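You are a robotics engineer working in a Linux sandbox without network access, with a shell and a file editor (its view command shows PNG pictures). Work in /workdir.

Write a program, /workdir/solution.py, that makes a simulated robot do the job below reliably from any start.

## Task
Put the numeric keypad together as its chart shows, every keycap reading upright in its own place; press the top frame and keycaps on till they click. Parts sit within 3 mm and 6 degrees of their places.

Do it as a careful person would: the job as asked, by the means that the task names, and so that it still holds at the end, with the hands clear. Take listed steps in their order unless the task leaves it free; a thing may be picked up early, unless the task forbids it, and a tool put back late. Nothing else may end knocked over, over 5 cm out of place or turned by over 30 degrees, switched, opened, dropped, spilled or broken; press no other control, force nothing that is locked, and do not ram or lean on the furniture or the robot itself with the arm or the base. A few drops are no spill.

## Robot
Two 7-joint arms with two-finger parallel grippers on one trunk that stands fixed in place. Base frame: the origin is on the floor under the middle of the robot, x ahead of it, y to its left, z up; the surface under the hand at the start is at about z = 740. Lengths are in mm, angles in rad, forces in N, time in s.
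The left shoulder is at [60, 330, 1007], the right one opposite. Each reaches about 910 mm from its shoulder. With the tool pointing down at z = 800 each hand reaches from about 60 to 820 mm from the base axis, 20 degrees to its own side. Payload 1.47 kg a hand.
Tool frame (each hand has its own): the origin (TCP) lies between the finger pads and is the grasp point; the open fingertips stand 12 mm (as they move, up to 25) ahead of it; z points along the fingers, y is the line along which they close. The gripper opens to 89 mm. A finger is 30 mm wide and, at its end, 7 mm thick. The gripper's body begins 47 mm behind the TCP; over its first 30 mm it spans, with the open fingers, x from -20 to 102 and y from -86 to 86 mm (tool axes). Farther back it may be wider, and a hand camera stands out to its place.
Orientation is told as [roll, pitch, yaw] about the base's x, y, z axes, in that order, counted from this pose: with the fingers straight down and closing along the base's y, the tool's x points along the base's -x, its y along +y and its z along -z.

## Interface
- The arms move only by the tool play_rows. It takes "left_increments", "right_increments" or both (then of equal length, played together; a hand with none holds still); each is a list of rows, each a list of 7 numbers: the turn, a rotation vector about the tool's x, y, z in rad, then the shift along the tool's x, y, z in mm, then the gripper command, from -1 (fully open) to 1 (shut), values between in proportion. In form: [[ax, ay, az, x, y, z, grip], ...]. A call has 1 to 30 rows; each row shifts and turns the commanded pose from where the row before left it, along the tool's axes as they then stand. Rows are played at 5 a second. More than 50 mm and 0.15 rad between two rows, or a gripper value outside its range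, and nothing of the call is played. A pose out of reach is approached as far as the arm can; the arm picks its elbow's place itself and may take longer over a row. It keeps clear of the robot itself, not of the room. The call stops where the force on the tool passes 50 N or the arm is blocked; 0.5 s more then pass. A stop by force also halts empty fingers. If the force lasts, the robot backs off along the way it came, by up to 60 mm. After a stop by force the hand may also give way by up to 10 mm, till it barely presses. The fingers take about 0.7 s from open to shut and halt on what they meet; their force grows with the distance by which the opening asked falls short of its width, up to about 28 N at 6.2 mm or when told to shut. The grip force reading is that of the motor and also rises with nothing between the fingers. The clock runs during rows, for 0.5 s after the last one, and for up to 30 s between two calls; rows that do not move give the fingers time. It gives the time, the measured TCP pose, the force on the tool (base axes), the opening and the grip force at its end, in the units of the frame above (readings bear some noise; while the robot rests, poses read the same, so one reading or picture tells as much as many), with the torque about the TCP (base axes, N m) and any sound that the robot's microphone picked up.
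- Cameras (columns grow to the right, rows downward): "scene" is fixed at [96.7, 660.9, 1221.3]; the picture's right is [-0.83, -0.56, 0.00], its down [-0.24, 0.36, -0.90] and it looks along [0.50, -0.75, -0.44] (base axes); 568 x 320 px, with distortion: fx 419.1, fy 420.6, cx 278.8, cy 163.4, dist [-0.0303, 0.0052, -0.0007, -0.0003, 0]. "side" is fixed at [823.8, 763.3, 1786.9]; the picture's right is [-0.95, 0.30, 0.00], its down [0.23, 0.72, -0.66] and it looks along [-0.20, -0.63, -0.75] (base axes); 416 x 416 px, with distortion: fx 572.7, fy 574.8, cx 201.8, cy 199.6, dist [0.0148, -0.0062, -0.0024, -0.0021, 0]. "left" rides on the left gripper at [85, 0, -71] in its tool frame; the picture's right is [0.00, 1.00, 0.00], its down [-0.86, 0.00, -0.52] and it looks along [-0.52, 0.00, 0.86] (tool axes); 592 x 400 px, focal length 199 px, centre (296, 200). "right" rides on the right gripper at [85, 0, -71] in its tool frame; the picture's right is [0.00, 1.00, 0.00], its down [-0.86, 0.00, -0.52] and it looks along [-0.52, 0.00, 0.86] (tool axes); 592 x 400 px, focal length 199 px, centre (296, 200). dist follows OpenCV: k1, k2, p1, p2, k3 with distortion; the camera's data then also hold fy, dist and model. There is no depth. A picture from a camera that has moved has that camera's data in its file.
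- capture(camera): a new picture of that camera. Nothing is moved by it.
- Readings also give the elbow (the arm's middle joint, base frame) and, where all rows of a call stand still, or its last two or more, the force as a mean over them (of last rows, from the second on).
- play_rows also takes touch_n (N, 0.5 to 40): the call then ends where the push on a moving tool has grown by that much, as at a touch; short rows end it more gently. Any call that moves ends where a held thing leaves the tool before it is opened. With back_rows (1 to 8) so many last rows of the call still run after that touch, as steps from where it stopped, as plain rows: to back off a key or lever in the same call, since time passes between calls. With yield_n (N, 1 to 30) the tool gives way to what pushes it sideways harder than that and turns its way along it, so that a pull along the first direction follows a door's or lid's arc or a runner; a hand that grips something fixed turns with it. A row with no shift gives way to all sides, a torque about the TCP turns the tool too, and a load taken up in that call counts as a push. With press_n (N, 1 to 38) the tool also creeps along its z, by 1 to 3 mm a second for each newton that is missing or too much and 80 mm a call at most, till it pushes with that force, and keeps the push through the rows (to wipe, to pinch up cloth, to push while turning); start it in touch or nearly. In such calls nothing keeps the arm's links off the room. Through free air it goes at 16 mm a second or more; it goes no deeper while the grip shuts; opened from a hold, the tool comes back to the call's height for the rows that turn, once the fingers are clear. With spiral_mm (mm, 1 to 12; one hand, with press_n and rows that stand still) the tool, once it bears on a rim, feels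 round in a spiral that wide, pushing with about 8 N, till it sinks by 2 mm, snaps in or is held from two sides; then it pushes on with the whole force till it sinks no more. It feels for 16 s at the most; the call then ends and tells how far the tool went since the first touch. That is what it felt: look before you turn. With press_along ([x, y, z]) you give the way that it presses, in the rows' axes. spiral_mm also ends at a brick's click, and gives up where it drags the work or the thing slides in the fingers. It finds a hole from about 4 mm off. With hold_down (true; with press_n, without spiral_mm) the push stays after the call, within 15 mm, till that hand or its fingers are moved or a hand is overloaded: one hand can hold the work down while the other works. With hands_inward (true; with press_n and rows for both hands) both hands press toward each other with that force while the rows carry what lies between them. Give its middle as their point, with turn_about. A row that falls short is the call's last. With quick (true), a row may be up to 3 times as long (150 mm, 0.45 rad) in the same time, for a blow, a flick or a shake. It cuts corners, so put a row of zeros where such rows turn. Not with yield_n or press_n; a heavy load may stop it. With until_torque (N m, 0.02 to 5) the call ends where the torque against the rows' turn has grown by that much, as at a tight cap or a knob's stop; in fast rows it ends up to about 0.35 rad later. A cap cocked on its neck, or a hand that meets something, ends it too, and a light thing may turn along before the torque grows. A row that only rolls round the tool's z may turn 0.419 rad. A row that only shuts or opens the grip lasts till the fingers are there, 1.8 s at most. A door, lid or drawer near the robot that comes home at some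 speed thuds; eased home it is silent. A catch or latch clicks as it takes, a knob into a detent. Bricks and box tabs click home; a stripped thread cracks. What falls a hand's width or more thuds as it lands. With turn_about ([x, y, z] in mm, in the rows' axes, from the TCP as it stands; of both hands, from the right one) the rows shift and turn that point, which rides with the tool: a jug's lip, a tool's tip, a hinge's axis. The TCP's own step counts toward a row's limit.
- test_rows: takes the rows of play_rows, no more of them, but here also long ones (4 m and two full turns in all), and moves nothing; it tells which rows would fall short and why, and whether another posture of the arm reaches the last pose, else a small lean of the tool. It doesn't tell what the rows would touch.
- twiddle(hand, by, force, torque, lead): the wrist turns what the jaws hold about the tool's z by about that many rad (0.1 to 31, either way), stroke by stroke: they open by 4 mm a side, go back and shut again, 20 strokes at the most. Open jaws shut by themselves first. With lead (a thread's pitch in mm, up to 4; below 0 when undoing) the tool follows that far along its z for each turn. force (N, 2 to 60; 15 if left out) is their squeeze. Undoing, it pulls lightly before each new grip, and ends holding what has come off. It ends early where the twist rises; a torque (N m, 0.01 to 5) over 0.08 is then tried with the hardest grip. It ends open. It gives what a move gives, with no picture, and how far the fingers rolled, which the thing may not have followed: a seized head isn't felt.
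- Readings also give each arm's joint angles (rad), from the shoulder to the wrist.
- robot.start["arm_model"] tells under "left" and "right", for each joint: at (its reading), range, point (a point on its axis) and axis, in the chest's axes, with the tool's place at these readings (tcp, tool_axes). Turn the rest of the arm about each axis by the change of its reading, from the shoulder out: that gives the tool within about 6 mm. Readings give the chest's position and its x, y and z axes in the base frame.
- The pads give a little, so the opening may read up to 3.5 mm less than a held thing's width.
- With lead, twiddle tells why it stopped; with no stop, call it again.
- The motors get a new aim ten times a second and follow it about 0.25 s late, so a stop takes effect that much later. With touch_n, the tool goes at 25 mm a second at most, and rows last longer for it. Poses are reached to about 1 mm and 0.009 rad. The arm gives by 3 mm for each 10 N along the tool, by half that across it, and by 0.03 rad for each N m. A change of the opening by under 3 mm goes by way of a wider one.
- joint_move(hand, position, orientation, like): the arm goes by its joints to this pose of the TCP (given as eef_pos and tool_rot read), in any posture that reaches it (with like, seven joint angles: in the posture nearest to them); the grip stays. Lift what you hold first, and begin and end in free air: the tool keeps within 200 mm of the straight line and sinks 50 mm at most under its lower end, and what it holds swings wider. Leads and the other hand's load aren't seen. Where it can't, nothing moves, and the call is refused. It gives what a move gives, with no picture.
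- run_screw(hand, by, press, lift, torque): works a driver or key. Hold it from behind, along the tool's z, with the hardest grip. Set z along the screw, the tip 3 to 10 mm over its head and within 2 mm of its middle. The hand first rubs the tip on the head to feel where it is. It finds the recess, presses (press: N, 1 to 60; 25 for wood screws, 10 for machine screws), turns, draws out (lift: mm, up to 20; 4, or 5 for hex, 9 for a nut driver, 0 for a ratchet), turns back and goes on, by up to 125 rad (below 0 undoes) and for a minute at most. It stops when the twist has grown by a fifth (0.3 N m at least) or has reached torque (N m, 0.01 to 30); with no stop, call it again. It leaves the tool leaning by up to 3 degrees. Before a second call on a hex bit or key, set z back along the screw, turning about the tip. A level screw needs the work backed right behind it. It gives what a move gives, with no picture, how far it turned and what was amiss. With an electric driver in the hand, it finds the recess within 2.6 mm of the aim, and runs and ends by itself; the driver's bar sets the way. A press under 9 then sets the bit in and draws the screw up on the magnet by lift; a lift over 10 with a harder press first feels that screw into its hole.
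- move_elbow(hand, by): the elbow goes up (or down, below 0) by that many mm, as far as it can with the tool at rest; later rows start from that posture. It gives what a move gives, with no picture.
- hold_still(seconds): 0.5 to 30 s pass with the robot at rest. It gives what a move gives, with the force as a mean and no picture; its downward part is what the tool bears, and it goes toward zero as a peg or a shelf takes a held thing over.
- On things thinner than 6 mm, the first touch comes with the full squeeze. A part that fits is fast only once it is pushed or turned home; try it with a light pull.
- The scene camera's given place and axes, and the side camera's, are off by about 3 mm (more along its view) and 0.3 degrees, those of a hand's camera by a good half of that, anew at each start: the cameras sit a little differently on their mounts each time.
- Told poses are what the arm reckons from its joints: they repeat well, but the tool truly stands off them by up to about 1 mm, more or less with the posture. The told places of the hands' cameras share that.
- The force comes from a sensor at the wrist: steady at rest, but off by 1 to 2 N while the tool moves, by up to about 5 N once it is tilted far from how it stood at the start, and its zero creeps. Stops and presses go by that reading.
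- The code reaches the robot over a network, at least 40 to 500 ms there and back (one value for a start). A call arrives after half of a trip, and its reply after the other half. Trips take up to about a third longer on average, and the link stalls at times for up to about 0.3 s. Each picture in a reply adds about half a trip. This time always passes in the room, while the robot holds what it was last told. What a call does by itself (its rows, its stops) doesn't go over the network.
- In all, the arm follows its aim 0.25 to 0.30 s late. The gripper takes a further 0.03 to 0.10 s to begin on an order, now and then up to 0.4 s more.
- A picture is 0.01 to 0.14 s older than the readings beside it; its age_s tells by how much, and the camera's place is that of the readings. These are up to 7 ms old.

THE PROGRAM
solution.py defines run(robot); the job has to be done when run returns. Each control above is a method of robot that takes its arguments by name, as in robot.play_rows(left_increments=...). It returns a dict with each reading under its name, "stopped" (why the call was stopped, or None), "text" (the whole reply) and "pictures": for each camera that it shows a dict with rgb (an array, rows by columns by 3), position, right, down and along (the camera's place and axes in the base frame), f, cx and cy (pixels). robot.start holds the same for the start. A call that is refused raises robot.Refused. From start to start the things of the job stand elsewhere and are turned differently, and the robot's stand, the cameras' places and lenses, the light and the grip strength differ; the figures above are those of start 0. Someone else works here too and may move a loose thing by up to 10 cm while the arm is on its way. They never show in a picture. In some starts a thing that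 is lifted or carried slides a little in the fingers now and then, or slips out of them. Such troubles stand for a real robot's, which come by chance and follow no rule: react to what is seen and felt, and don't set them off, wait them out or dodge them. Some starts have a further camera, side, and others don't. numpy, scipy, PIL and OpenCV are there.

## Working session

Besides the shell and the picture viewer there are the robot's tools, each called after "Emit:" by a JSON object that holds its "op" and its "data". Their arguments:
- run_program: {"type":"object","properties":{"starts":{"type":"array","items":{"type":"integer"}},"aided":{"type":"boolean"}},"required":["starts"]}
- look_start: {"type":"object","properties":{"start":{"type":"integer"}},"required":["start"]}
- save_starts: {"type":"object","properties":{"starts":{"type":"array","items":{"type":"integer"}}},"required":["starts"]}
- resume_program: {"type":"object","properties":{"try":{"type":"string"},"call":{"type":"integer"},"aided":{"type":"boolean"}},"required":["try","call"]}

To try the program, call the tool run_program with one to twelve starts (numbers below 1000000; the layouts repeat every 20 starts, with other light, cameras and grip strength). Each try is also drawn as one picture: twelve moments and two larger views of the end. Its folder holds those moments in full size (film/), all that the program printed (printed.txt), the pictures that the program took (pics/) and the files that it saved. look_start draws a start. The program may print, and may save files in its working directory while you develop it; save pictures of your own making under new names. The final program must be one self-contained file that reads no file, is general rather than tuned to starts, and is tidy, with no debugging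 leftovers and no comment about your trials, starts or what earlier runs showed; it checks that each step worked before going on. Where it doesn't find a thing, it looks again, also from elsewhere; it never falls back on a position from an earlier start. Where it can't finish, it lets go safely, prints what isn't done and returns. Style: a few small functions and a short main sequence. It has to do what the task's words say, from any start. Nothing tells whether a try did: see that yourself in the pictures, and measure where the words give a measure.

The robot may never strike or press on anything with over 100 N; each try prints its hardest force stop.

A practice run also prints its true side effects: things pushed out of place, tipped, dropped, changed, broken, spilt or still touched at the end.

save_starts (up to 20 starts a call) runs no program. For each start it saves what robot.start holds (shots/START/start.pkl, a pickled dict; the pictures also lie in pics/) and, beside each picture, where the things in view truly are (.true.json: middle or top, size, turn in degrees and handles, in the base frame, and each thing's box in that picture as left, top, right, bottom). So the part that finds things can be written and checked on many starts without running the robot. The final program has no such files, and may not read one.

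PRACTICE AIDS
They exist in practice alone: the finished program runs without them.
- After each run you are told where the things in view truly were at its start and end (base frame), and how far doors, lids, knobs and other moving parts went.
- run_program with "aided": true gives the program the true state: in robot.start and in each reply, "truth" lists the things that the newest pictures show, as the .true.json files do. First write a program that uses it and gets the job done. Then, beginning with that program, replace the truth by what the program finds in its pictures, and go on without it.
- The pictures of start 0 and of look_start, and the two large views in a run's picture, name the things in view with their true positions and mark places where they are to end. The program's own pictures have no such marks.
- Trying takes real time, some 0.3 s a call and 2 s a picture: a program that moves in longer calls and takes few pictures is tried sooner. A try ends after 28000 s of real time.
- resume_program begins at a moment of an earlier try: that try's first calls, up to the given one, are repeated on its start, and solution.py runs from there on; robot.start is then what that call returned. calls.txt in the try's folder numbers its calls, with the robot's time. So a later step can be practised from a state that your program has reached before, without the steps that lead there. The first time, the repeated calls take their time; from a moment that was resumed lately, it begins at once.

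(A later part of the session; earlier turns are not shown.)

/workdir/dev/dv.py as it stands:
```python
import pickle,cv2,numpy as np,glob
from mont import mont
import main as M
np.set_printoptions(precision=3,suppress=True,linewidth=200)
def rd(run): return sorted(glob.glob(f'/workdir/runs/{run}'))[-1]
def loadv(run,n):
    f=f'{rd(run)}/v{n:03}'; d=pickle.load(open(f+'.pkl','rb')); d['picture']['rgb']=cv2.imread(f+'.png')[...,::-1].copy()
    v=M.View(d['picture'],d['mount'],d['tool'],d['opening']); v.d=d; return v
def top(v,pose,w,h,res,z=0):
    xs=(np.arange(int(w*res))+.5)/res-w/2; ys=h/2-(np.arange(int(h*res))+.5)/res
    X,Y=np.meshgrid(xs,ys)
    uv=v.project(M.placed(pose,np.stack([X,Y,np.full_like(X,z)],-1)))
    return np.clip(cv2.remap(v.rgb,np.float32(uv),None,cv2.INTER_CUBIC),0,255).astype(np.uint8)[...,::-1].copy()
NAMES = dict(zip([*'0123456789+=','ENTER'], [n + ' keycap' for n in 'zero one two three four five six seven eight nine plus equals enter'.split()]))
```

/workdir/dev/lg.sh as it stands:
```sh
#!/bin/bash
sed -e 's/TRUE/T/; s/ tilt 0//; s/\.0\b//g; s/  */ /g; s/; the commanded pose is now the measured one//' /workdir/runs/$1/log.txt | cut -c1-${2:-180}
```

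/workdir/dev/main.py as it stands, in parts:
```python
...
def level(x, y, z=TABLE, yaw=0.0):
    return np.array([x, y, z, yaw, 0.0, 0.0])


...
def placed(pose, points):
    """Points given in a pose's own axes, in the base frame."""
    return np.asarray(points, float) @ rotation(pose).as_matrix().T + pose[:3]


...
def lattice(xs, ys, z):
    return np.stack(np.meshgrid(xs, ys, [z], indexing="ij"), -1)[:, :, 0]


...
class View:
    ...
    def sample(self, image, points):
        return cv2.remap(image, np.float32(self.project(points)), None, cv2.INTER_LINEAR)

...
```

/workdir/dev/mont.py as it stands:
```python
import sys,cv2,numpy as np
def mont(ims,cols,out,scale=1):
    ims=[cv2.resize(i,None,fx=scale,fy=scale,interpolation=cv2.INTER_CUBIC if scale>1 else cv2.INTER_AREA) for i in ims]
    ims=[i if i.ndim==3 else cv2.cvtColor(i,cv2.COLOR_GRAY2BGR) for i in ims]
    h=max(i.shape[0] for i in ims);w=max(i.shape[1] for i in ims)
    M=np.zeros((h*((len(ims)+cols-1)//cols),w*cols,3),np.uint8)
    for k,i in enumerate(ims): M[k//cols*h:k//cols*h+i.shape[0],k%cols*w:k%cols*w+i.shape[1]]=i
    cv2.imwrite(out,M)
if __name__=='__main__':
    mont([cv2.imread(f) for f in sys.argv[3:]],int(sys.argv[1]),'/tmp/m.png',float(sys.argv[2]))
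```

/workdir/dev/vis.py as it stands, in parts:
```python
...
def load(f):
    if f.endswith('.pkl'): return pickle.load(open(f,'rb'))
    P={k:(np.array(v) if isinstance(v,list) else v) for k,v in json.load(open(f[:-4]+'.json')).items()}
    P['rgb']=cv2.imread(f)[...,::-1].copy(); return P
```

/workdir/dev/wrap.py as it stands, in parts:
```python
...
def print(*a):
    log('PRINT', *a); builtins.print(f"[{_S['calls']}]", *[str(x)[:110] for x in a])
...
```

View /workdir/start0/pics/000_right.png

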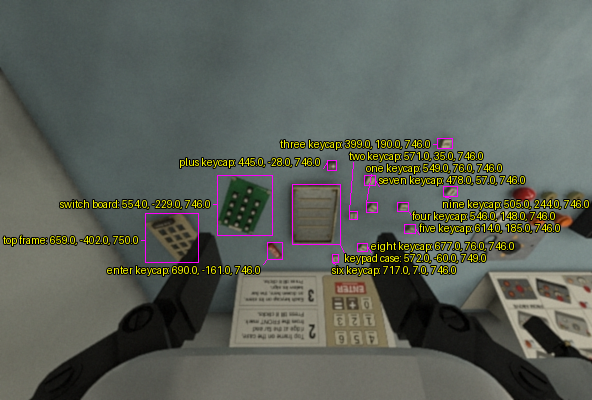

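```bash
cd /workdir/dev; ./lg.sh 014_start0 190 | sed -n 1,75p; python3 mont.py 3 0.9 ../runs/014_start0/v0{18,19,30,31,44,45}.png
```

```text
[16 19s] survey 1 15
[20 30s] locate 5 case (571.5,-60.2,740|-90.3,0,0) -> (572.8,-60,737.7|-90.2,0,-0.1) 0.96 T [572, -60, 749] -90
[24 36s] locate 6 case (571.5,-60.2,740|-90.3,0,0) -> (572,-60.1,737.4|-90.2,0.2,-0) 0.97 T [572, -60, 749] -90
[25 40s] elbow right (573,-19.5,815.5|92.8,0,-0.1) [ 184.1 -128. 1187. ] [ 1.18 0.79 -0.82 1.62 0.66 1.02 1.68]
[29 44s] locate 7 case (571.5,-60.2,740|-90.3,0,0) -> (572.5,-59.8,737.6|-90.3,-0.2,0.1) 0.89 T [572, -60, 749] -90
[29 44s] mount [-0.24 0.86 -2.26] [ 0.81 -1.44 -0.87] (572.4,-60,740|-90.2,0,0) 0.11
[32 52s] locate 8 switch board (554,-228.9,740|-114.6,0,0) -> (554.1,-228.9,740.3|-114.7,-0.1,0.1) 0.96 T [554, -229, 746] -114
[39 65s] picked right switch board tool (562.2,-232.7,763.4|155.3,0,0) op 66.1 27.9 T [554, -230, 786] -114
[42 67s] locate 9 case (572.4,-60,740|-90.2,0,0) -> (572.1,-60.2,739.9|-90.1,0,-0.3) 0.69 T [572, -60, 749] -90
[45 70s] edges 10 switch board (568.7,-60,778.9|-90.2,-0.3,-0) off [ 0.52 0.44 -1.17] [-0.12 -0.32 -0.02] 0.88
[48 75s] call right {'touch_n': 4} (577,-60.3,776.7|180,0,-0.3) F [0. 0. 0.9] [-0.06 -0.03] op 66.1 28.3 touch 
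[49 78s] call right {'press_n': 6, 'yield_n': 2} (577,-60.3,776.4|180,0,0) F [-2. -0.7 5.9] [0.14 0.2 ] op 66.1 28 None 
[50 80s] insert switch board 0.8257966342085865 seat (568.1,-60.2,752|-90.1,0,0) T [568, -60, 759] -90 tilt 1
[56 93s] locate 11 top frame (657.8,-402.1,740|107.4,0,0) -> (658.8,-401.7,740.1|107.5,-0.1,-0.1) 0.95 T [659, -402, 750] 108
[63 107s] picked right top frame tool (591.1,-423.1,775.5|107.5,0,0) op 13.9 28 T [658, -402, 790] 108
[67 113s] locate 12 case with the board (572.1,-60.2,740|-90.1,0,0) -> (572.4,-59.9,739.9|-90.2,0.2,0.2) 0.97 T [572, -60, 749] -90
[70 116s] edges 13 top frame (571.8,-58.2,780.4|-90,-0.4,-0.1) off [0.1 1.25 1.58] [ 0.23 -0.42 -0.12] 0.68
[73 121s] call right {'touch_n': 4} (642.7,-61,789.8|-90.4,0.1,0) F [0.1 1.5 1. ] [-0.09 -0.04] op 13.9 28.2 touch {'heard': 'snap'}
[73 121s] insert top frame 0.8374611167510011 seat (572.4,-59.9,755|-90.2,0,0) T [572, -60, 765] -90
[91 143s] survey 2 15
[94 148s] read 18 [440.16 -29. 740. ] -> + (445.2,-28,740|2.6,0,0) 0.993 T [445, -28, 746] 2
[101 159s] picked right + tool (445.2,-28,770.7|-87.4,0,0) op 16.8 27.9 T [446, -28, 787] 3
[104 163s] edges 19 top frame (572.4,-60.1,755|-90.7,-0,0) off [-0.04 -0.2 -0.03] [-0.52 -0. 0. ] 0.97
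[106 166s] call right {'touch_n': 4} (538.7,-60.8,796.3|179.4,0.1,-0.1) F [-0.2 -0.4 1.4] [-0.01 0.04] op 15.7 27.5 touch 
[106 166s] insert + 4.600000000000023 seat (538.4,-59.7,761|-90.7,0,0) T [539, -60, 768] -91 tilt 6
[111 175s] call right {'touch_n': 3} (444.2,-27.9,775.3|-87.5,-0.1,0) F [0.1 0.1 0.3] [-0.02 0. ] op 15.1 26.9 touch 
[113 177s] set_down right (445.2,-28,770.7|-87.4,0,0)
[113 177s] PRINT setback: + did not go home
[118 181s] read 20 [475.52 57.81 740. ] -> 7 (478.4,57.1,740|-104.7,0,0) 0.973 T [478, 57, 746] -103
[125 194s] picked right 7 tool (478.4,57.1,770.7|-14.7,0,0) op 17.1 28.2 T [478, 58, 786] -104
[128 197s] edges 21 top frame (572.2,-60.1,755.1|-90.6,-0,-0) off [-0.18 -0. 0.12] [ 0.07 -0.02 -0. ] 0.95
[131 201s] call right {'touch_n': 4} (615.3,-34.2,793.1|-0.7,0.2,0.1) F [0.2 0.1 0.4] [-0.02 0.04] op 16.8 28.5 touch 
[132 204s] call right {'press_n': 18, 'yield_n': 2} (615.9,-34.2,791.8|-0.8,-0.3,0.2) F [-1.4 -1.2 18.3] [-0.02 0.12] op 16.8 28.3 None {'heard': 'snap'}
[133 206s] insert 7 1.1368683772161603e-13 seat (616.5,-34.6,761|-90.6,0,0) T [615, -35, 767] -90
[138 212s] read 22 [398.83 192.89 740. ] -> 3 (399.1,189.9,740|-178.4,0,0) 0.971 T [399, 190, 746] -178
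[143 223s] elbow right (398.5,190.2,780.1|-178.3,-0.2,-0.1) [ 179. -128.1 1191. ] [ 1.05 0.73 -0.07 1.55 0.07 0.87 0.92]
[144 225s] elbow right (398.4,189.8,771.2|-178.3,-0.2,-0.1) [ 181.1 -126. 1187. ] [ 1.05 0.74 -0.07 1.55 0.07 0.85 0.92]
[145 227s] elbow right (398.4,189.8,771.2|-178.3,-0.2,-0.1) [ 181.1 -126. 1187. ] [ 1.05 0.74 -0.07 1.55 0.07 0.85 0.92]
[146 228s] picked right 3 tool (399.1,189.9,770.7|-178.4,0,0) op 16.8 28.1 T [399, 190, 785] -179 tilt 1
[149 232s] edges 23 top frame (571.6,-60.6,755.2|-90.7,-0,-0) off [-0.61 -0.46 0.24] [-0.05 -0.02 -0. ] 0.79
[152 236s] call right {'touch_n': 4} (563.4,-86.2,792.7|-90.6,0.1,-0.3) F [-0.3 -0.4 0.5] [-0.01 -0.02] op 16.8 27.6 touch 
[153 239s] call right {'press_n': 18, 'yield_n': 2} (563.5,-86.7,791.6|-90.5,0.3,0) F [-1.3 -1.3 18.2] [-0.11 0.13] op 16.8 28.1 None {'heard': 'snap'}
[154 241s] insert 3 -0.1999999999999318 seat (563.3,-86.5,761|-90.7,0,0) T [562, -88, 767] -91
[159 246s] read 24 [570.27 35.57 740. ] -> 2 (571.9,35.3,740|-84.7,0,0) 0.976 T [571, 35, 746] -84
[166 257s] picked right 2 tool (571.9,35.3,770.7|-84.7,0,0) op 17.1 28 T [572, 36, 786] -84
[169 260s] edges 25 top frame (570.2,-60.9,755.1|-90.9,-0,0) off [-1.43 -0.36 0.05] [-0.23 -0.02 0. ] 0.95
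[172 265s] call right {'touch_n': 4} (562.7,-61,792.7|-91.1,-0.1,-0.3) F [0.1 0.4 0.4] [-0.04 0.03] op 16.8 28.1 touch 
[173 267s] call right {'press_n': 18, 'yield_n': 2} (562.6,-61,791.6|-91.1,0.1,-0.2) F [-0.4 -0.9 16.7] [-0.1 0.1] op 16.8 28.2 None {'heard': 'snap'}
[174 270s] insert 2 -0.09999999999990905 seat (562.2,-60.8,761|-90.9,0,0) T [561, -62, 767] -91
[179 275s] read 26 [548.9 77.06 740. ] -> 1 (549.4,75.8,740|-32.7,0,0) 0.972 T [549, 76, 746] -32
[186 286s] picked right 1 tool (549.4,75.8,770.7|-122.7,0,0) op 17.1 27.8 T [549, 76, 786] -32
[189 290s] edges 27 top frame (570.4,-61.1,755|-90.8,-0,0) off [ 0.17 -0.15 -0.02] [ 0.1 -0. 0.04] 0.99
[192 294s] call right {'touch_n': 4} (562.6,-35,792.1|179.4,-0.4,0.1) F [-0.2 -0.1 0.4] [0.01 0. ] op 17.1 27.3 touch 
[193 296s] call right {'press_n': 18, 'yield_n': 2} (562.8,-35.4,790.8|179.4,0.1,0) F [-1.3 -0.1 17.6] [-0.09 0.07] op 17.1 27.5 None {'heard': 'snap'}
[194 299s] insert 1 -0.7999999999999545 seat (562.7,-35,761|-90.8,0,0) T [561, -36, 767] -91
[199 305s] read 28 [ 690.12 -161.45 740. ] -> ENTER (690.2,-161,740|-153.1,0,0) 0.985 T [690, -161, 746] -153
[206 317s] picked right ENTER tool (690.2,-161,770.7|-153.1,0,0) op 17.1 27.8 T [689, -162, 786] -153 tilt 2
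[209 320s] edges 29 top frame (569.3,-61.6,755.1|-90.7,-0.1,-0) off [-1.03 -0.48 0.05] [ 0.14 -0.05 -0. ] 0.80
[212 324s] call right {'touch_n': 4} (509.8,-61.2,793|-91.1,-0.2,-0.3) F [0.3 0.2 0.2] [0. 0.03] op 16.8 27.9 touch 
[213 327s] call right {'press_n': 18, 'yield_n': 2} (509.9,-61.3,791.3|-90.8,0.5,-0.7) F [-0.3 -0.2 16.1] [0.07 0.15] op 16.8 27.9 None {'heard': 'snap'}
[214 329s] insert ENTER 1.1368683772161603e-13 seat (509.3,-60.9,761|-90.7,0,0) T [509, -62, 767] -91 tilt 1
[219 336s] read 30 [547.1 150.94 740. ] -> 4 (546.5,148.2,740|-2.7,0,0) 0.956 T [546, 148, 746] -2
[226 349s] picked right 4 tool (546.5,148.2,770.7|-92.7,0,0) op 16.8 28 T [546, 149, 785] -2
[229 352s] edges 31 top frame (569.6,-61.6,755|-90.7,0,-0) off [ 0.23 -0.07 -0.04] [-0.07 0.02 -0.02] 0.86
[232 357s] call right {'touch_n': 4} (587.6,-36.5,792.7|179.6,-0.1,0.2) F [-0.1 0.3 0.6] [-0.02 0.05] op 16.8 27.4 touch 
[233 360s] call right {'press_n': 18, 'yield_n': 2} (587.5,-36.5,791.4|179.6,0,0.2) F [-1.8 -0.2 17. ] [-0.05 0.09] op 16.8 27.5 None {'heard': 'snap'}
[234 362s] insert 4 -0.1999999999999318 seat (587.9,-35.9,761|-90.7,0,0) T [586, -37, 767] -90
[242 373s] read 32 [506.52 248. 740. ] -> 9 (507,245.6,740|69.8,0,0) 0.974 T [505, 244, 746] 69
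[249 384s] picked left 9 tool (507,245.6,770.7|69.8,0,0) op 17.1 27.9 T [506, 244, 786] 70
[253 391s] call left {'touch_n': 3} (460.7,182.2,770.5|60.2,0,0) F [-0.3 0. 0. ] [ 0.01 -0.04] op 17.1 28.3 touch 
[255 394s] set_down left (460,182,770.7|60.2,0,0)
[258 397s] read 33 [719.43 6.25 740. ] -> 6 (718.4,9.4,740|-77.9,0,0) 0.974 T [717, 7, 746] -80
[265 408s] picked left 6 tool (718.6,8.2,769.7|102.1,17.2,0) op 17.7 27.3 T [718, 8, 785] -78
[269 416s] call left {'touch_n': 3} (502.7,110,770.1|101.7,17.1,-0.2) F [-0.7 -0.1 -0.2] [ 0. -0.1] op 17.7 27.7 touch 
[271 418s] set_down left (502.3,110.8,769.7|101.9,17.2,0)
```

View /tmp/m.png

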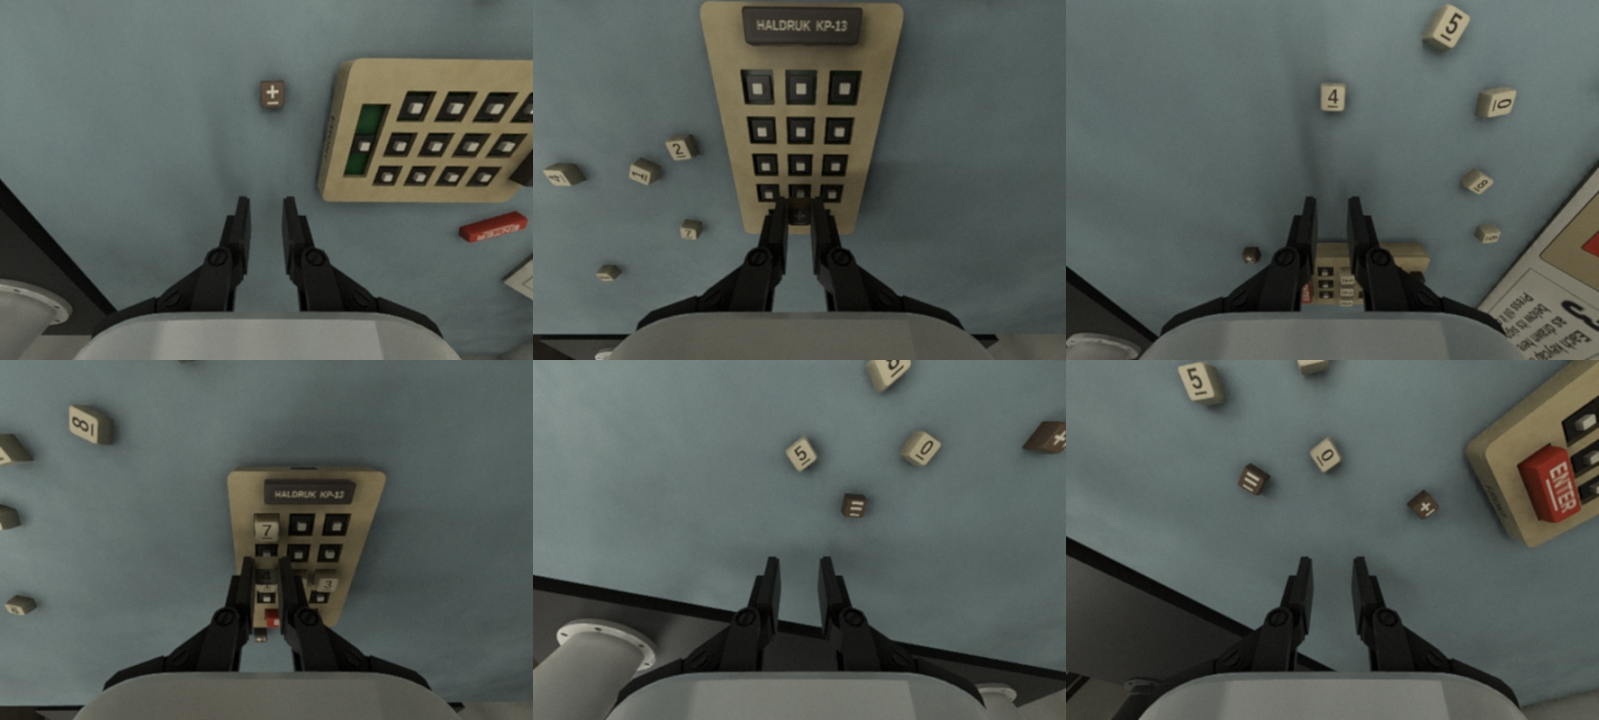

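```bash
cd /workdir/dev; for r in 011_start0 011_start17 011_start4 012_start17 013_start0 014_start0 014_start4 014_start6; do echo == $r; ./lg.sh $r 170 | grep -v elbow | awk '/picked/{p=$0} /touch_n.: 4/{t=$0} / insert /{ if ($5+0>2 || $6+0>2) {print p; print t; print $0}} /left the tool/{print p; print $0} /pop/{print $0}'; done | cut -c1-165
```

```text
== 011_start0
== 011_start17
== 011_start4
[214 307s] picked right switch board tool (671.9,-403.2,764|-150.9,-0.1,0.1) op 66 20.4 T [669, -406, 786] 119
[215 308s] call right {} (500,-342.7,804.6|-175.8,0.1,0.1) F [1.4 0. 0.3] op 54.1 0.1 stopped in row 7 (right hand): the held thing left the tool 
[214 307s] picked right switch board tool (671.9,-403.2,764|-150.9,-0.1,0.1) op 66 20.4 T [669, -406, 786] 119
[215 308s] PRINT setback: stopped in row 7 (right hand): the held thing left the tool
== 012_start17
== 013_start0
== 014_start0
[101 159s] picked right + tool (445.2,-28,770.7|-87.4,0,0) op 16.8 27.9 T [446, -28, 787] 3
[106 166s] call right {'touch_n': 4} (538.7,-60.8,796.3|179.4,0.1,-0.1) F [-0.2 -0.4 1.4] [-0.01 0.04] op 15.7 27.5 touch 
[106 166s] insert + 4.600000000000023 seat (538.4,-59.7,761|-90.7,0,0) T [539, -60, 768] -91 tilt 6
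[356 559s] picked right 9 tool (460.5,180.4,770.7|-28.8,0,0) op 16.8 28.4 T [460, 181, 786] 61 tilt 1
[362 569s] call right {'touch_n': 4} (612.9,-89.3,795.1|179.2,-0.5,-0.2) F [-0.2 0.4 0. ] [-0.01 0.08] op 16.8 27.8 touch 
[362 569s] insert 9 3.400000000000091 seat (612.8,-88.6,761|-90.8,0,0) T [614, -89, 769] -91 tilt 1
[382 600s] picked right 6 tool (503.3,110.1,770.7|-76.1,0,0) op 16.8 28.2 T [503, 109, 786] -76
[383 601s] call right {} (533.8,36.8,811.2|-81.4,-0.1,0.4) F [ 2.4 -2.3 -1.1] [0.23 0.36] op 5.2 0 stopped in row 4 (right hand): the held thing left the tool 
[382 600s] picked right 6 tool (503.3,110.1,770.7|-76.1,0,0) op 16.8 28.2 T [503, 109, 786] -76
[383 601s] PRINT setback: stopped in row 4 (right hand): the held thing left the tool
[396 618s] picked right 8 tool (442.2,105.6,770.7|-125.3,0,0) op 16.8 28.1 T [440, 105, 787] -35 tilt 1
[397 620s] call right {} (562.4,-10.5,810.6|-164,-0.1,-0.2) F [ 1.7 0. -0.9] [0.03 0.24] op 4.9 0.1 stopped in row 7 (right hand): the held thing left the tool 
[396 618s] picked right 8 tool (442.2,105.6,770.7|-125.3,0,0) op 16.8 28.1 T [440, 105, 787] -35 tilt 1
[397 620s] PRINT setback: stopped in row 7 (right hand): the held thing left the tool
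[410 639s] picked right 5 tool (387.4,133.9,770.7|-126.8,0,0) op 15.7 0.1 T [387, 134, 749] -37 tilt 16
[411 640s] call right {} (412,108,811.8|-134.1,-0.1,0) F [-0.8 -0.4 -1. ] [ 0.11 -0.04] op 5.2 0.1 stopped in row 3 (right hand): the held thing left the tool 
[410 639s] picked right 5 tool (387.4,133.9,770.7|-126.8,0,0) op 15.7 0.1 T [387, 134, 749] -37 tilt 16
[411 640s] PRINT setback: stopped in row 3 (right hand): the held thing left the tool
[523 801s] picked right 8 tool (446.1,98.9,770.7|-124.5,0,0) op 16.8 28.1 T [445, 99, 786] -35
[528 807s] call right {'touch_n': 4} (610.4,-64.4,795.2|179.5,-0.1,0.2) F [0.4 0.2 0.2] [-0.01 0.09] op 16.8 28 touch 
[528 807s] insert 8 3.5000000000001137 seat (610.1,-63.8,761|-90.5,0,0) T [611, -64, 771] -91
[550 841s] picked right 9 tool (461.9,181.1,770.7|-29.1,0,0) op 16.8 27.4 T [461, 182, 786] 61
[557 852s] call right {'touch_n': 4} (610.2,-91.4,796.3|178.9,0.1,0) F [0.3 0.3 0.7] [-0.01 0.07] op 16.8 27.3 touch 
[557 852s] insert 9 4.600000000000023 seat (609.7,-90,761|-90.7,0,0) T [612, -91, 771] -91
== 014_start4
[41 64s] picked right switch board tool (658.6,-409.4,763.4|-151.6,0,0) op 66 20.4 T [667, -406, 787] 118
[50 75s] call right {'touch_n': 4} (408.3,-312.8,782|172.2,0.1,0) F [-2. 0.2 7.1] [0.07 0.1 ] op 57.5 9.8 touch 
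[50 75s] insert switch board 6.884878033819177 seat (414.8,-314.5,752|82.4,0,0) T [416, -314, 758] 82
[132 188s] picked right switch board tool (655.7,-411.7,763.3|-152.4,0,0) op 66 21.1 T [664, -408, 787] 118
[141 199s] call right {'touch_n': 4} (405.9,-313.4,775.2|172.1,-0.3,0.2) F [ 0.5 -0.4 -1.1] [0.04 0.07] op 66 20.7 touch 
[143 204s] insert switch board 2.089653000115163 seat (414.1,-315.1,752|81.9,0,0) T [414, -315, 760] 83 tilt 2
[179 256s] picked right switch board tool (656.4,-409.6,763.3|-152.4,0,0) op 66 20.8 T [664, -405, 786] 118
[180 258s] call right {} (406.3,-292.6,812|156.8,0.3,-0.1) F [-1.7 1. -0.3] [-0.1 -0.16] op 54.1 0.1 stopped in row 9 (right hand): the held thing left the tool 
[179 256s] picked right switch board tool (656.4,-409.6,763.3|-152.4,0,0) op 66 20.8 T [664, -405, 786] 118
[180 258s] PRINT setback: stopped in row 9 (right hand): the held thing left the tool
== 014_start6
[41 66s] picked right switch board tool (500.3,-293.7,763.3|-179.5,0,0) op 66 27.9 T [491, -293, 787] -89
[50 78s] call right {'touch_n': 4} (660.4,-143.2,782.4|13.8,0,0) F [-0.2 0.1 -0.2] [-0.02 -0.05] op 66 27.7 touch 
[50 78s] insert switch board 6.04301041039912 seat (670.3,-142.3,752|103.7,0,0) T [670, -141, 764] 104
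[88 136s] picked right switch board tool (501.7,-294.7,763.2|-179.1,0,0) op 66 27.8 T [492, -295, 787] -89
[97 149s] call right {'touch_n': 4} (662.9,-142.7,776|-166.3,0.1,-0.2) F [-0.4 0.5 0.5] [-0.13 -0.12] op 66 28.1 touch 
[99 153s] insert switch board 2.1798385998372396 seat (652.8,-146.2,752|-76.3,0,0) T [653, -145, 761] -76 tilt 2
[135 204s] picked right switch board tool (500.6,-294.8,763.4|-179.2,0,0) op 66 27.9 T [490, -294, 786] -89
[145 217s] call right {'touch_n': 4} (660.2,-144.6,781.7|13.5,-0.6,0) F [-0.8 0.5 1.8] [-0.14 -0.2 ] op 66 28 touch 
[145 217s] insert switch board 5.749896781945608 seat (669.5,-142.5,752|103.5,0,0) T [670, -142, 764] 103
[422 607s] call right {'press_n': 18, 'yield_n': 2} (658.2,-117.1,792.2|-167.2,0.3,-0.2) F [-2.4 -0.5 18.5] [-0.1 0.1] op 16.8 28.2 None {'heard': 'snap, pop'}
[555 797s] call right {'press_n': 1, 'yield_n': 2} (615.2,-180.7,792.1|-76.8,0,-0.3) F [0.3 0.5 3. ] [-0.05 -0.07] op 16.8 28 None {'heard': 'pop'}
[556 798s] call right {} (615.1,-180.7,791.6|-76.8,0,-0.2) F [0.5 0.6 0.6] [-0.03 -0.09] op 20.4 0.1 None {'heard': 'pop'}
[567 814s] picked right 8 tool (437,128.8,770.7|-125.7,0,0) op 16.8 27.5 T [437, 129, 786] 144 tilt 2
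[573 823s] call right {'touch_n': 4} (686.6,-137.3,795.3|13.1,0,-0.1) F [-0.7 0.3 0.6] [-0.07 -0.04] op 16.8 28.4 touch 
[573 823s] insert 8 3.6000000000000227 seat (686,-138.5,761|-77.2,0,0) T [687, -137, 770] -77 tilt 2sed: can't read /workdir/runs/012_start17/log.txt: No such file or directory
sed: can't read /workdir/runs/013_start0/log.txt: No such file or directory
```

```bash
cd /workdir/dev; cat t8.py; python3 t8.py 014_start0; python3 t8.py 014_start6
```

```text
from dv import *; import sys
run=sys.argv[1]
F=pickle.load(open(rd(run)+'/fits.pkl','rb')); ims=[]
L=open(rd(run)+'/log.txt').read().split('\n'); done=[]
for i,l in enumerate(L):
    if ' edges ' in l and 'top frame' in l and ',75' in l:
        n=int(l.split()[3]); ins=[x for x in L[i:] if ' insert ' in x][0].split(); sg=ins[3]; h=float(ins[4])
        v=loadv(run,n); f=[f for f in F if f[1]==n and f[0]=='edges'][0]; pf=f[3]
        tool=v.d['tool']; held=M.level(*tool[:2],780,pf[3]); v.hide(M.placed(held,M.corners(M.KEYCAPS[sg].size)))
        for s in done: v.hide(M.placed(M.level(*M.placed(pf,[*M.SLOTS[s],6]),pf[3]),M.corners(M.KEYCAPS[s].size)))
        ST=M.FRAME._replace(faces=tuple((x,y,10,5.6,5.6,True) for s,(x,y) in M.SLOTS.items() if s not in done),mix=(.3,.4,.3))
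        ps,sc=M.fit_edges(v,ST,pf,(1,1,.1,.003,.001,.001),(2,1.5,1.5))
        R=M.rotation(pf).inv(); seat=M.placed(pf,[*M.SLOTS[sg],0])
        for q in range(1):
            hp,hs=M.fit_print(v,sg,held)
        print(n,sg,'h %.1f'%h,'stems-frame',R.apply((ps-pf)[:3])[:2].round(2),'%.2f'%sc,'print-tool(case axes)',R.apply((hp-held)[:3])[:2].round(2),'(tool)',M.rotation(tool).inv().apply((hp-held)[:3])[:2].round(2),'%.2f'%hs,'true-tool',R.apply(v.d['truth'][NAMES[sg]]['centre']-held[:3]-[0,0,6]).round(1),v.d['opening'])
        im=top(v,M.level(*seat[:2],764,tool[3]+np.pi/2),80,60,4.5); cv2.drawMarker(im,(180,135),(0,0,255),0,12); cv2.putText(im,f'{n} {sg} {h:.1f}',(5,20),0,.6,(0,255,255)); ims.append(np.uint8(np.clip(im*1.4,0,255)))
        if h<2: done.append(sg)
mont(ims,5,'/tmp/m.png')
19 + h 4.6 stems-frame [ 0.22 -0.3 ] 0.94 print-tool(case axes) [ 0.48 -0.47] (tool) [0.47 0.47] 0.89 true-tool [ 0.9 -0.   1. ] 16.8
21 7 h 0.0 stems-frame [-0.02  0.38] 0.89 print-tool(case axes) [-0.34 -0.09] (tool) [-0.09  0.34] 0.75 true-tool [-0.3 -0.9  0. ] 17.1
23 3 h -0.2 stems-frame [ 0.74 -0.47] 0.89 print-tool(case axes) [-0.44  0.24] (tool) [-0.44  0.24] 0.80 true-tool [-0.9 -0.4 -1. ] 16.8
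25 2 h -0.1 stems-frame [ 0.96 -0.53] 0.83 print-tool(case axes) [0.74 0.16] (tool) [0.74 0.16] 0.81 true-tool [-0.6  0.1  1. ] 17.1
27 1 h -0.8 stems-frame [ 0.35 -0.93] 0.88 print-tool(case axes) [ 0.25 -1.19] (tool) [1.19 0.26] 0.64 true-tool [ 1.  -0.9  1. ] 17.1
29 ENTER h 0.0 stems-frame [0.82 0.37] 0.79 print-tool(case axes) [0.98 0.07] (tool) [0.98 0.07] 0.76 true-tool [ 0.6  0.5 -0. ] 16.8
31 4 h -0.2 stems-frame [ 0.4  -0.77] 0.91 print-tool(case axes) [0.2  0.72] (tool) [-0.72  0.2 ] 0.69 true-tool [0.7 0.2 0. ] 16.8
41 9 h 3.4 stems-frame [0.47 0.  ] 0.00 print-tool(case axes) [0.07 2.72] (tool) [-2.72  0.08] 0.77 true-tool [ 1.   0.8 -2. ] 16.8
46 0 h 0.4 stems-frame [0.89 0.93] 1.00 print-tool(case axes) [-0.19  0.2 ] (tool) [-0.19  0.2 ] 0.85 true-tool [-0.7  0.5 -0. ] 16.8
48 = h -1.3 stems-frame [ 0.92 -0.29] 0.75 print-tool(case axes) [0.69 0.41] (tool) [0.68 0.41] 0.96 true-tool [0.8 0.2 0. ] 16.8
54 + h -0.2 stems-frame [ 0.14 -0.45] 0.88 print-tool(case axes) [ 0.44 -0.49] (tool) [0.49 0.44] 0.88 true-tool [ 0.1 -0.9  1. ] 16.8
56 5 h 0.0 stems-frame [-0.35 -0.24] 0.90 print-tool(case axes) [-1.53 -0.43] (tool) [1.52 0.44] 0.76 true-tool [-0.  -0.5  1. ] 17.1
58 8 h 3.5 stems-frame [0. 0.] 0.00 print-tool(case axes) [0.27 1.21] (tool) [-1.21  0.27] 0.58 true-tool [ 1.2  1.  -0. ] 16.8
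61 9 h 4.6 stems-frame [0. 0.] 0.00 print-tool(case axes) [0.29 1.37] (tool) [-1.37  0.3 ] 0.83 true-tool [ 0.3  1.8 -0. ] 16.8
68 8 h -0.1 stems-frame [ 0.26 -0.25] 0.12 print-tool(case axes) [ 0.28 -0.87] (tool) [0.87 0.28] 0.67 true-tool [ 0.4 -0.8  1. ] 16.8
71 9 h -1.7 stems-frame [0. 0.] 0.00 print-tool(case axes) [0.25 0.75] (tool) [-0.74  0.25] 0.77 true-tool [0.5 0.3 0. ] 17.1
45 2 h -0.3 stems-frame [-0.26 -0.49] 0.87 print-tool(case axes) [1.05 0.31] (tool) [1.05 0.32] 0.90 true-tool [-0.8  0.5  1. ] 16.8
47 0 h -0.3 stems-frame [ 0.39 -0.61] 0.97 print-tool(case axes) [ 0.21 -0.44] (tool) [0.44 0.21] 0.86 true-tool [-0.3  0.6  0. ] 17.2
49 6 h 0.4 stems-frame [-0.23 -0.78] 1.00 print-tool(case axes) [0.03 0.41] (tool) [-0.41  0.03] 0.79 true-tool [-1.1  0.9  0. ] 16.8
51 5 h -0.5 stems-frame [ 0.34 -0.6 ] 0.83 print-tool(case axes) [0.54 0.19] (tool) [0.54 0.19] 0.91 true-tool [-0.6  0.3  0. ] 16.8
53 3 h 0.7 stems-frame [-0.37 -0.66] 1.00 print-tool(case axes) [-0.02 -0.94] (tool) [ 0.94 -0.02] 0.79 true-tool [-1.  -1.2 -1. ] 16.8
55 7 h 0.3 stems-frame [-0.53 -0.51] 0.96 print-tool(case axes) [-0.34  0.67] (tool) [0.67 0.34] 0.76 true-tool [-0.5  0.2  1. ] 16.8
57 1 h 0.2 stems-frame [-0.06 -0.51] 1.00 print-tool(case axes) [0.77 0.02] (tool) [0.77 0.02] 0.91 true-tool [-0.5  0.6  0. ] 16.8
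59 4 h 0.4 stems-frame [ 0.3 -0.7] 0.83 print-tool(case axes) [ 0.02 -0.21] (tool) [0.21 0.02] 0.74 true-tool [-0.7  0.7  0. ] 16.8
73 ENTER h 1.2 stems-frame [0.98 0.05] 1.00 print-tool(case axes) [1.74 0.25] (tool) [1.74 0.25] 0.72 true-tool [-0.1  0.2  0. ] 16.3
75 = h 0.4 stems-frame [ 0.96 -0.64] 1.00 print-tool(case axes) [0.82 0.19] (tool) [0.82 0.19] 0.94 true-tool [ 0.1  0.3 -0. ] 16.8
77 8 h 3.6 stems-frame [0.11 0.03] 1.00 print-tool(case axes) [0.   0.01] (tool) [ 0.01 -0.  ] 0.25 true-tool [-0.8  1.7  1. ] 16.8
79 9 h 0.4 stems-frame [-0.07  0.  ] 0.00 print-tool(case axes) [ 0.11 -1.31] (tool) [1.31 0.11] 0.75 true-tool [-0.6 -0.6 -0. ] 16.8
```

```bash
cd /workdir/dev; for r in 014_start0 014_start6; do ./lg.sh $r 140 | grep " read " | awk '{ for(i=1;i<=NF;i++) if ($i ~ /^0\.[0-9][0-9][0-9]$/ && $i<0.86) print }'; done; python3 mont.py 4 0.8 ../shots/{1,2,3,5,7,8,10,12,13,16,17,19}/pics/000_left.png
```

```text
[340 531s] read 38 [506.81 414.92 740. ] -> 8 (498.6,407.8,740|127.9,0,0) 0.732 T [442, 106, 746] -35
[343 534s] read 39 [582.51 401.83 740. ] -> 8 (575.8,397,740|-106.7,0,0) 0.655 T [442, 106, 746] -35
[540 825s] read 59 [548.09 57.08 740. ] -> 8 (554.3,58.7,740|-172.1,0,0) 0.757 T [446, 101, 746] -34
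[572 876s] read 62 [512. 394. 740.] -> + (512.9,403.2,740|24.2,0,0) 0.709 T [531, -64, 767] -91
[609 925s] read 69 [546. 56.83 740. ] -> 8 (547,45.7,740|-83.9,0,0) 0.755 T [608, -65, 767] -91
[636 971s] read 72 [581.96 401.72 740. ] -> 3 (563.2,407.9,740|-21.7,0,0) 0.699 T [555, -90, 767] -91
[653 989s] read 77 [543.44 56.94 740. ] -> 8 (537,56,740|-169.4,0,0) 0.762 T [607, -65, 767] -91
[658 997s] read 78 [506.51 414.85 740. ] -> + (513.3,401.6,740|26.6,0,0) 0.669 T [529, -64, 767] -91
[675 1016s] read 83 [548.27 57.8 740. ] -> 8 (547,45.6,740|-86.1,0,0) 0.743 T [607, -65, 767] -91
[680 1023s] read 84 [512. 393.4 740. ] -> + (512.7,402.9,740|17.9,0,0) 0.708 T [529, -64, 767] -91
[495 714s] read 64 [510.36 313.09 740. ] -> + (504.2,311.4,740|-148.5,0,0) 0.716 T [831, 136, 746] 75
[498 716s] read 65 [580.88 303.85 740. ] -> 1 (584.6,284.1,740|98.3,0,0) 0.683 T [632, -124, 767] -77
[501 719s] read 66 [518.86 381.85 740. ] -> 4 (514.3,372.2,740|-102.5,0,0) 0.726 T [657, -117, 767] -77
[504 721s] read 67 [583.05 384.56 740. ] -> 1 (566.2,380.1,740|120.9,0,0) 0.742 T [632, -124, 767] -77
[507 724s] read 68 [518.23 432.81 740. ] -> 4 (514.3,432.6,740|-110.2,0,0) 0.711 T [657, -117, 767] -77
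[510 728s] read 69 [841.92 137.11 740. ] -> 7 (860.4,128.6,740|0,0,0) 0.500 T [683, -111, 767] -76
[513 733s] read 70 [579.38 431.92 740. ] -> 8 (574.4,419,740|90.6,0,0) 0.740 T [437, 130, 746] 144
[516 736s] read 71 [684. 397. 740.] -> 1 (667.1,374.8,740|-170.8,0,0) 0.695 T [632, -124, 767] -77
```

View /tmp/m.png

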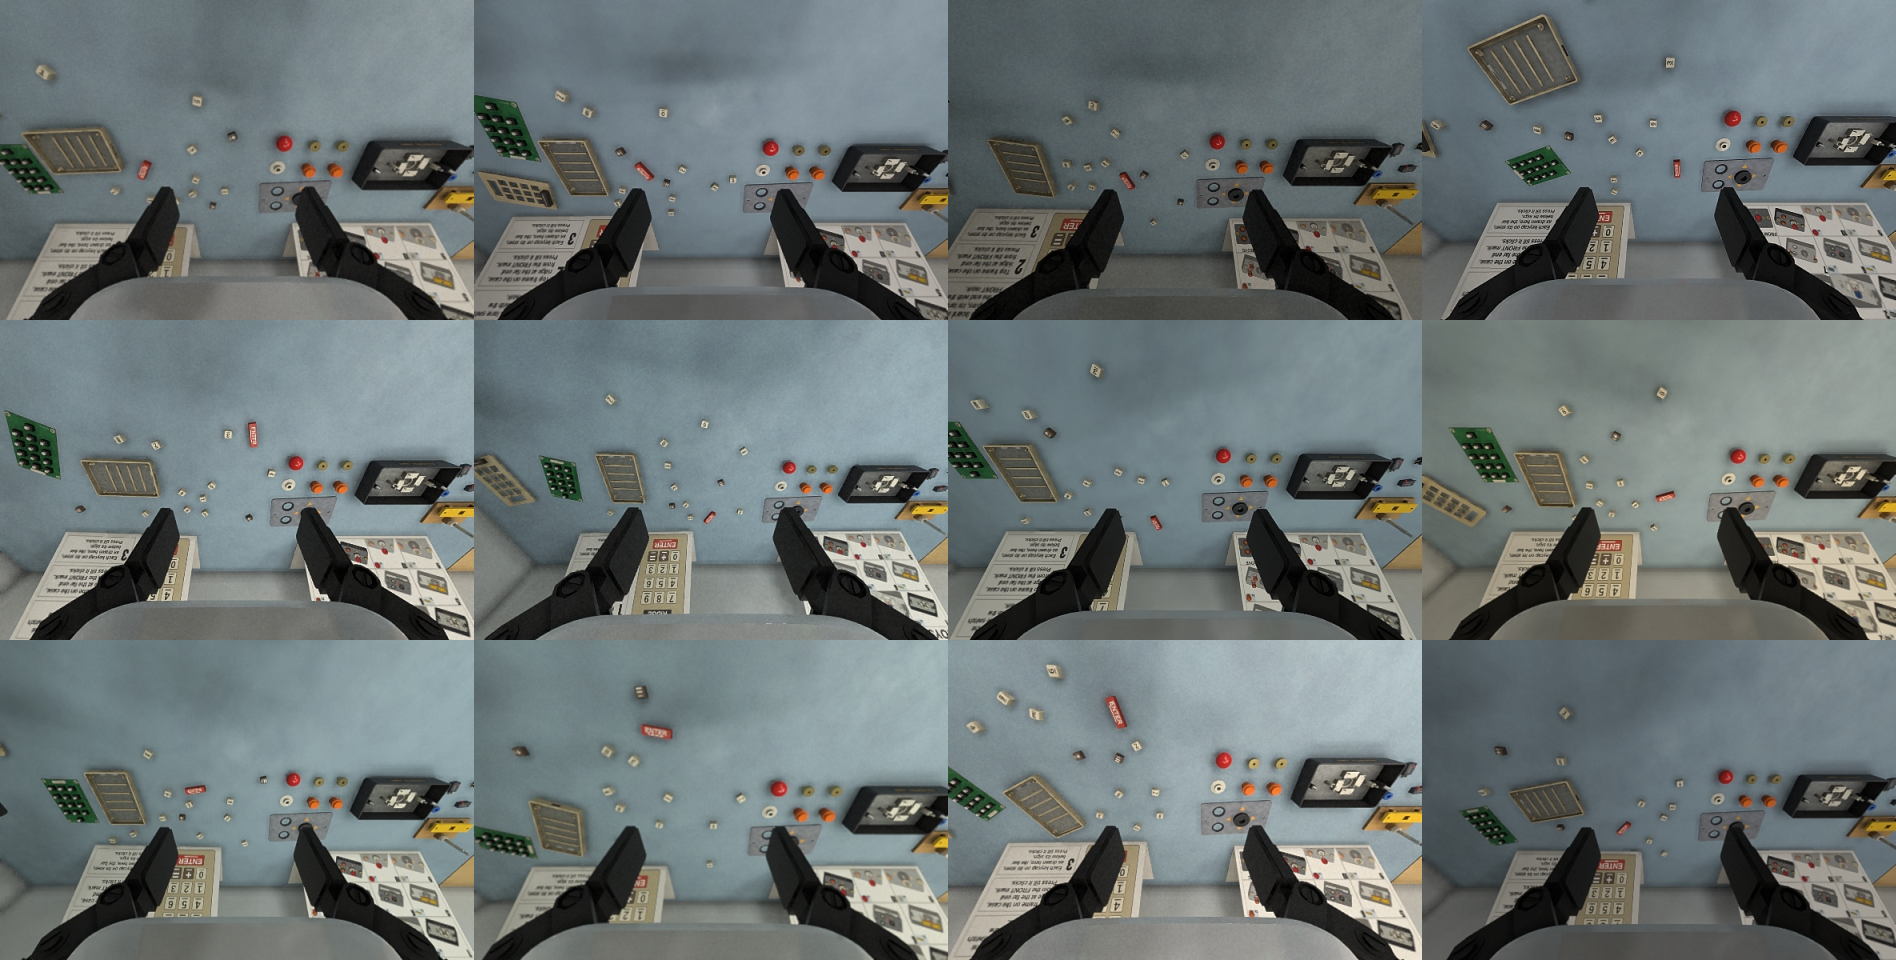

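```bash
cd /workdir/dev; cat > t9.py <<'E'
from dv import *
ims=[]
for n in (59,69,77,83):
    v=loadv('014_start0',n); t=v.d['truth']['six keycap']; print(t['centre'],t['yaw'],t['tilt'],v.origin)
    p=M.level(*t['centre'][:2]); im=top(v,p,60,60,6,12)
    pts=M.placed(p,M.lattice(np.arange(-30,30,.5),np.arange(-30,30,.5),12))
    T=v.sample(v.tints,pts).max(2)
    for th in (.1,.15,.2):
        b=np.argwhere(T>th); print(th,cv2.minAreaRect(np.float32(pts[T>th][:,:2])))
    ims+=[im,cv2.resize(np.uint8(np.clip(T.T[::-1]*500,0,255)),(360,360))]
mont(ims,4,'/tmp/m.png')
E
python3 t9.py
```

```text
[546.0, 57.0, 749.0] -80.0 95 [556.345  67.594 887.58 ]
0.1 ((546.1959228515625, 56.57432556152344), (16.193300247192383, 20.467674255371094), 9.462322235107422)
0.15 ((546.2027587890625, 56.53379440307617), (15.371305465698242, 19.72787857055664), 9.462321281433105)
0.2 ((546.2027587890625, 56.533790588378906), (14.549309730529785, 19.234682083129883), 9.462322235107422)
[546.0, 57.0, 749.0] -80.0 95 [560.147  57.145 886.777]
0.1 ((546.067626953125, 56.844600677490234), (16.193300247192383, 20.54987335205078), 9.462322235107422)
0.15 ((546.0385131835938, 56.80769348144531), (15.49317455291748, 19.807729721069336), 11.309932708740234)
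0.2 ((546.108154296875, 56.85135269165039), (14.79590892791748, 19.070281982421875), 9.462322235107422)
[546.0, 57.0, 749.0] -80.0 95 [543.066  71.234 888.98 ]
0.1 ((545.9149780273438, 56.59498977661133), (15.273506164550781, 20.293964385986328), 8.13010311126709)
0.15 ((545.8648681640625, 56.56081008911133), (14.549310684204102, 19.72787857055664), 9.462322235107422)
0.2 ((545.8597412109375, 56.536128997802734), (13.875219345092773, 18.969135284423828), 8.746161460876465)
[546.0, 57.0, 749.0] -80.0 95 [548.672  71.337 887.681]
0.1 ((545.824951171875, 56.724998474121094), (15.556349754333496, 20.293964385986328), 8.13010311126709)
0.15 ((545.8076782226562, 56.78845977783203), (14.946185111999512, 19.473453521728516), 7.125016689300537)
0.2 ((545.8599853515625, 56.72999572753906), (14.071426391601562, 18.879751205444336), 8.130102157592773)
```

View /tmp/m.png

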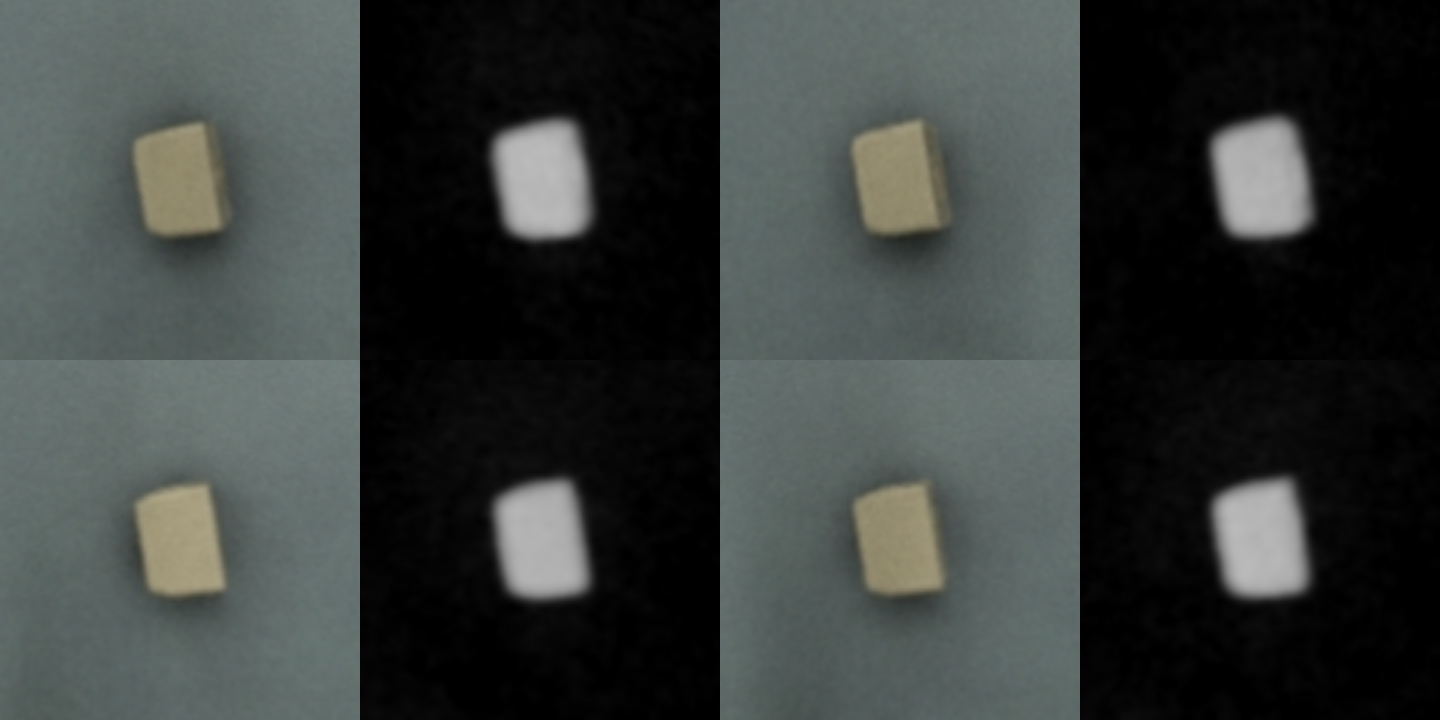

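```bash
cd /workdir/dev; cp main.py main_v2.py; cat > t10.py <<'E'
from dv import *
F=pickle.load(open(rd('014_start0')+'/fits.pkl','rb'))
ims=[]
for n in (19,31):
    v=loadv('014_start0',n); pf=[f for f in F if f[1]==n and f[0]=='edges'][0][3]
    p=M.level(*M.placed(pf,[0,71,0]),pf[3]); im=top(v,p,100,40,8,20)
    for x in range(-40,41,10): cv2.line(im,(400+8*x,0),(400+8*x,10),(0,255,255))
    cv2.rectangle(im,(400-8*28,160-56),(400+8*28,160+56),(0,0,255))
    ims.append(im)
mont(ims,1,'/tmp/m.png')
E
python3 t10.py; ls ../runs/011_start4 | grep -c png; ./lg.sh 011_start4 150 | tail -12; ./lg.sh 014_start4 150 | tail -12
```

```text
42
[204 288s] locate 33 switch board (668,-408,740|120,0,0) -> (668.2,-405.5,739.8|119,0.2,0.1) 0.91 T [669, -405, 746] 119
[204 288s] locate 32 switch board (578,-452,740|-64,0,0) -> (583,-454.1,746.2|-60.7,-2.7,-12.7) 0.23 T [669, -405, 746] 119
[204 288s] locate 33 switch board (578,-452,740|-64,0,0) -> (582,-460.8,743.4|-60.7,-2.3,-17.7) 0.24 T [669, -405, 746] 119
[204 288s] locate 32 switch board (712,-318,740|-16,0,0) -> (705.2,-335.3,745.9|-12.5,-4.6,-6.6) 0.18 T [669, -405, 746] 119
[204 288s] locate 33 switch board (712,-318,740|-16,0,0) -> (723.6,-325.1,758.8|174.7,15.3,30.3) 0.18 T [669, -405, 746] 119
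[207 295s] locate 36 switch board (668.2,-405.5,740|119,0,0) -> (668.8,-405.3,740.2|119,0.1,-0.1) 0.87 T [669, -405, 746] 119
[214 307s] picked right switch board tool (671.9,-403.2,764|-150.9,-0.1,0.1) op 66 20.4 T [669, -406, 786] 119
[215 308s] MOVED switch board [669, -406, 786] 119 -> [525, -351, 759] 99 9 hand (500,-342.7,804.6|-175.8,0.1,0.1)
[215 308s] call right {} (500,-342.7,804.6|-175.8,0.1,0.1) F [1.4 0. 0.3] op 54.1 0.1 stopped in row 7 (right hand): the held thing left the tool 
[215 308s] PRINT setback: stopped in row 7 (right hand): the held thing left the tool
[220 315s] PRINT not done: switch board, top frame, 7, 8, 9, 4, 5, 6, 1, 2, 3, 0, +, =, ENTER
[220 315s] real 224.05087304115295 cpu 46.022394419 pics 36 tucks 3
[142 202s] call right {'press_n': 6, 'yield_n': 2} (406.2,-313.6,775|172.3,-0.1,0) F [-1.6 1. 8.2] [0.36 0.17] op 66 20.9 None 
[143 204s] insert switch board 2.089653000115163 seat (414.1,-315.1,752|81.9,0,0) T [414, -315, 760] 83 tilt 2
[148 214s] call right {'touch_n': 3} (657.1,-409.2,763.6|-152.1,-0.1,-0.6) F [ 0.5 -0.3 -0.6] [-0.02 0.08] op 66 20.6 touch 
[150 216s] set_down right (655.7,-411.7,763.3|-152.4,0,0)
[150 216s] PRINT setback: switch board did not go home
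[168 233s] survey 4 19
[172 244s] locate 29 switch board (664.8,-405.3,740|117.6,0,0) -> (664.4,-405.4,740.3|117.6,0,-0) 0.86 T [665, -405, 746] 118
[179 256s] picked right switch board tool (656.4,-409.6,763.3|-152.4,0,0) op 66 20.8 T [664, -405, 786] 118
[180 258s] MOVED switch board [664, -405, 786] 118 -> [555, -354, 756] 96 7 hand (406.3,-292.6,812|156.8,0.3,-0.1)
[180 258s] call right {} (406.3,-292.6,812|156.8,0.3,-0.1) F [-1.7 1. -0.3] [-0.1 -0.16] op 54.1 0.1 stopped in row 9 (right hand): the held thing lef
[180 258s] PRINT setback: stopped in row 9 (right hand): the held thing left the tool
[198 279s] survey 5 23
```

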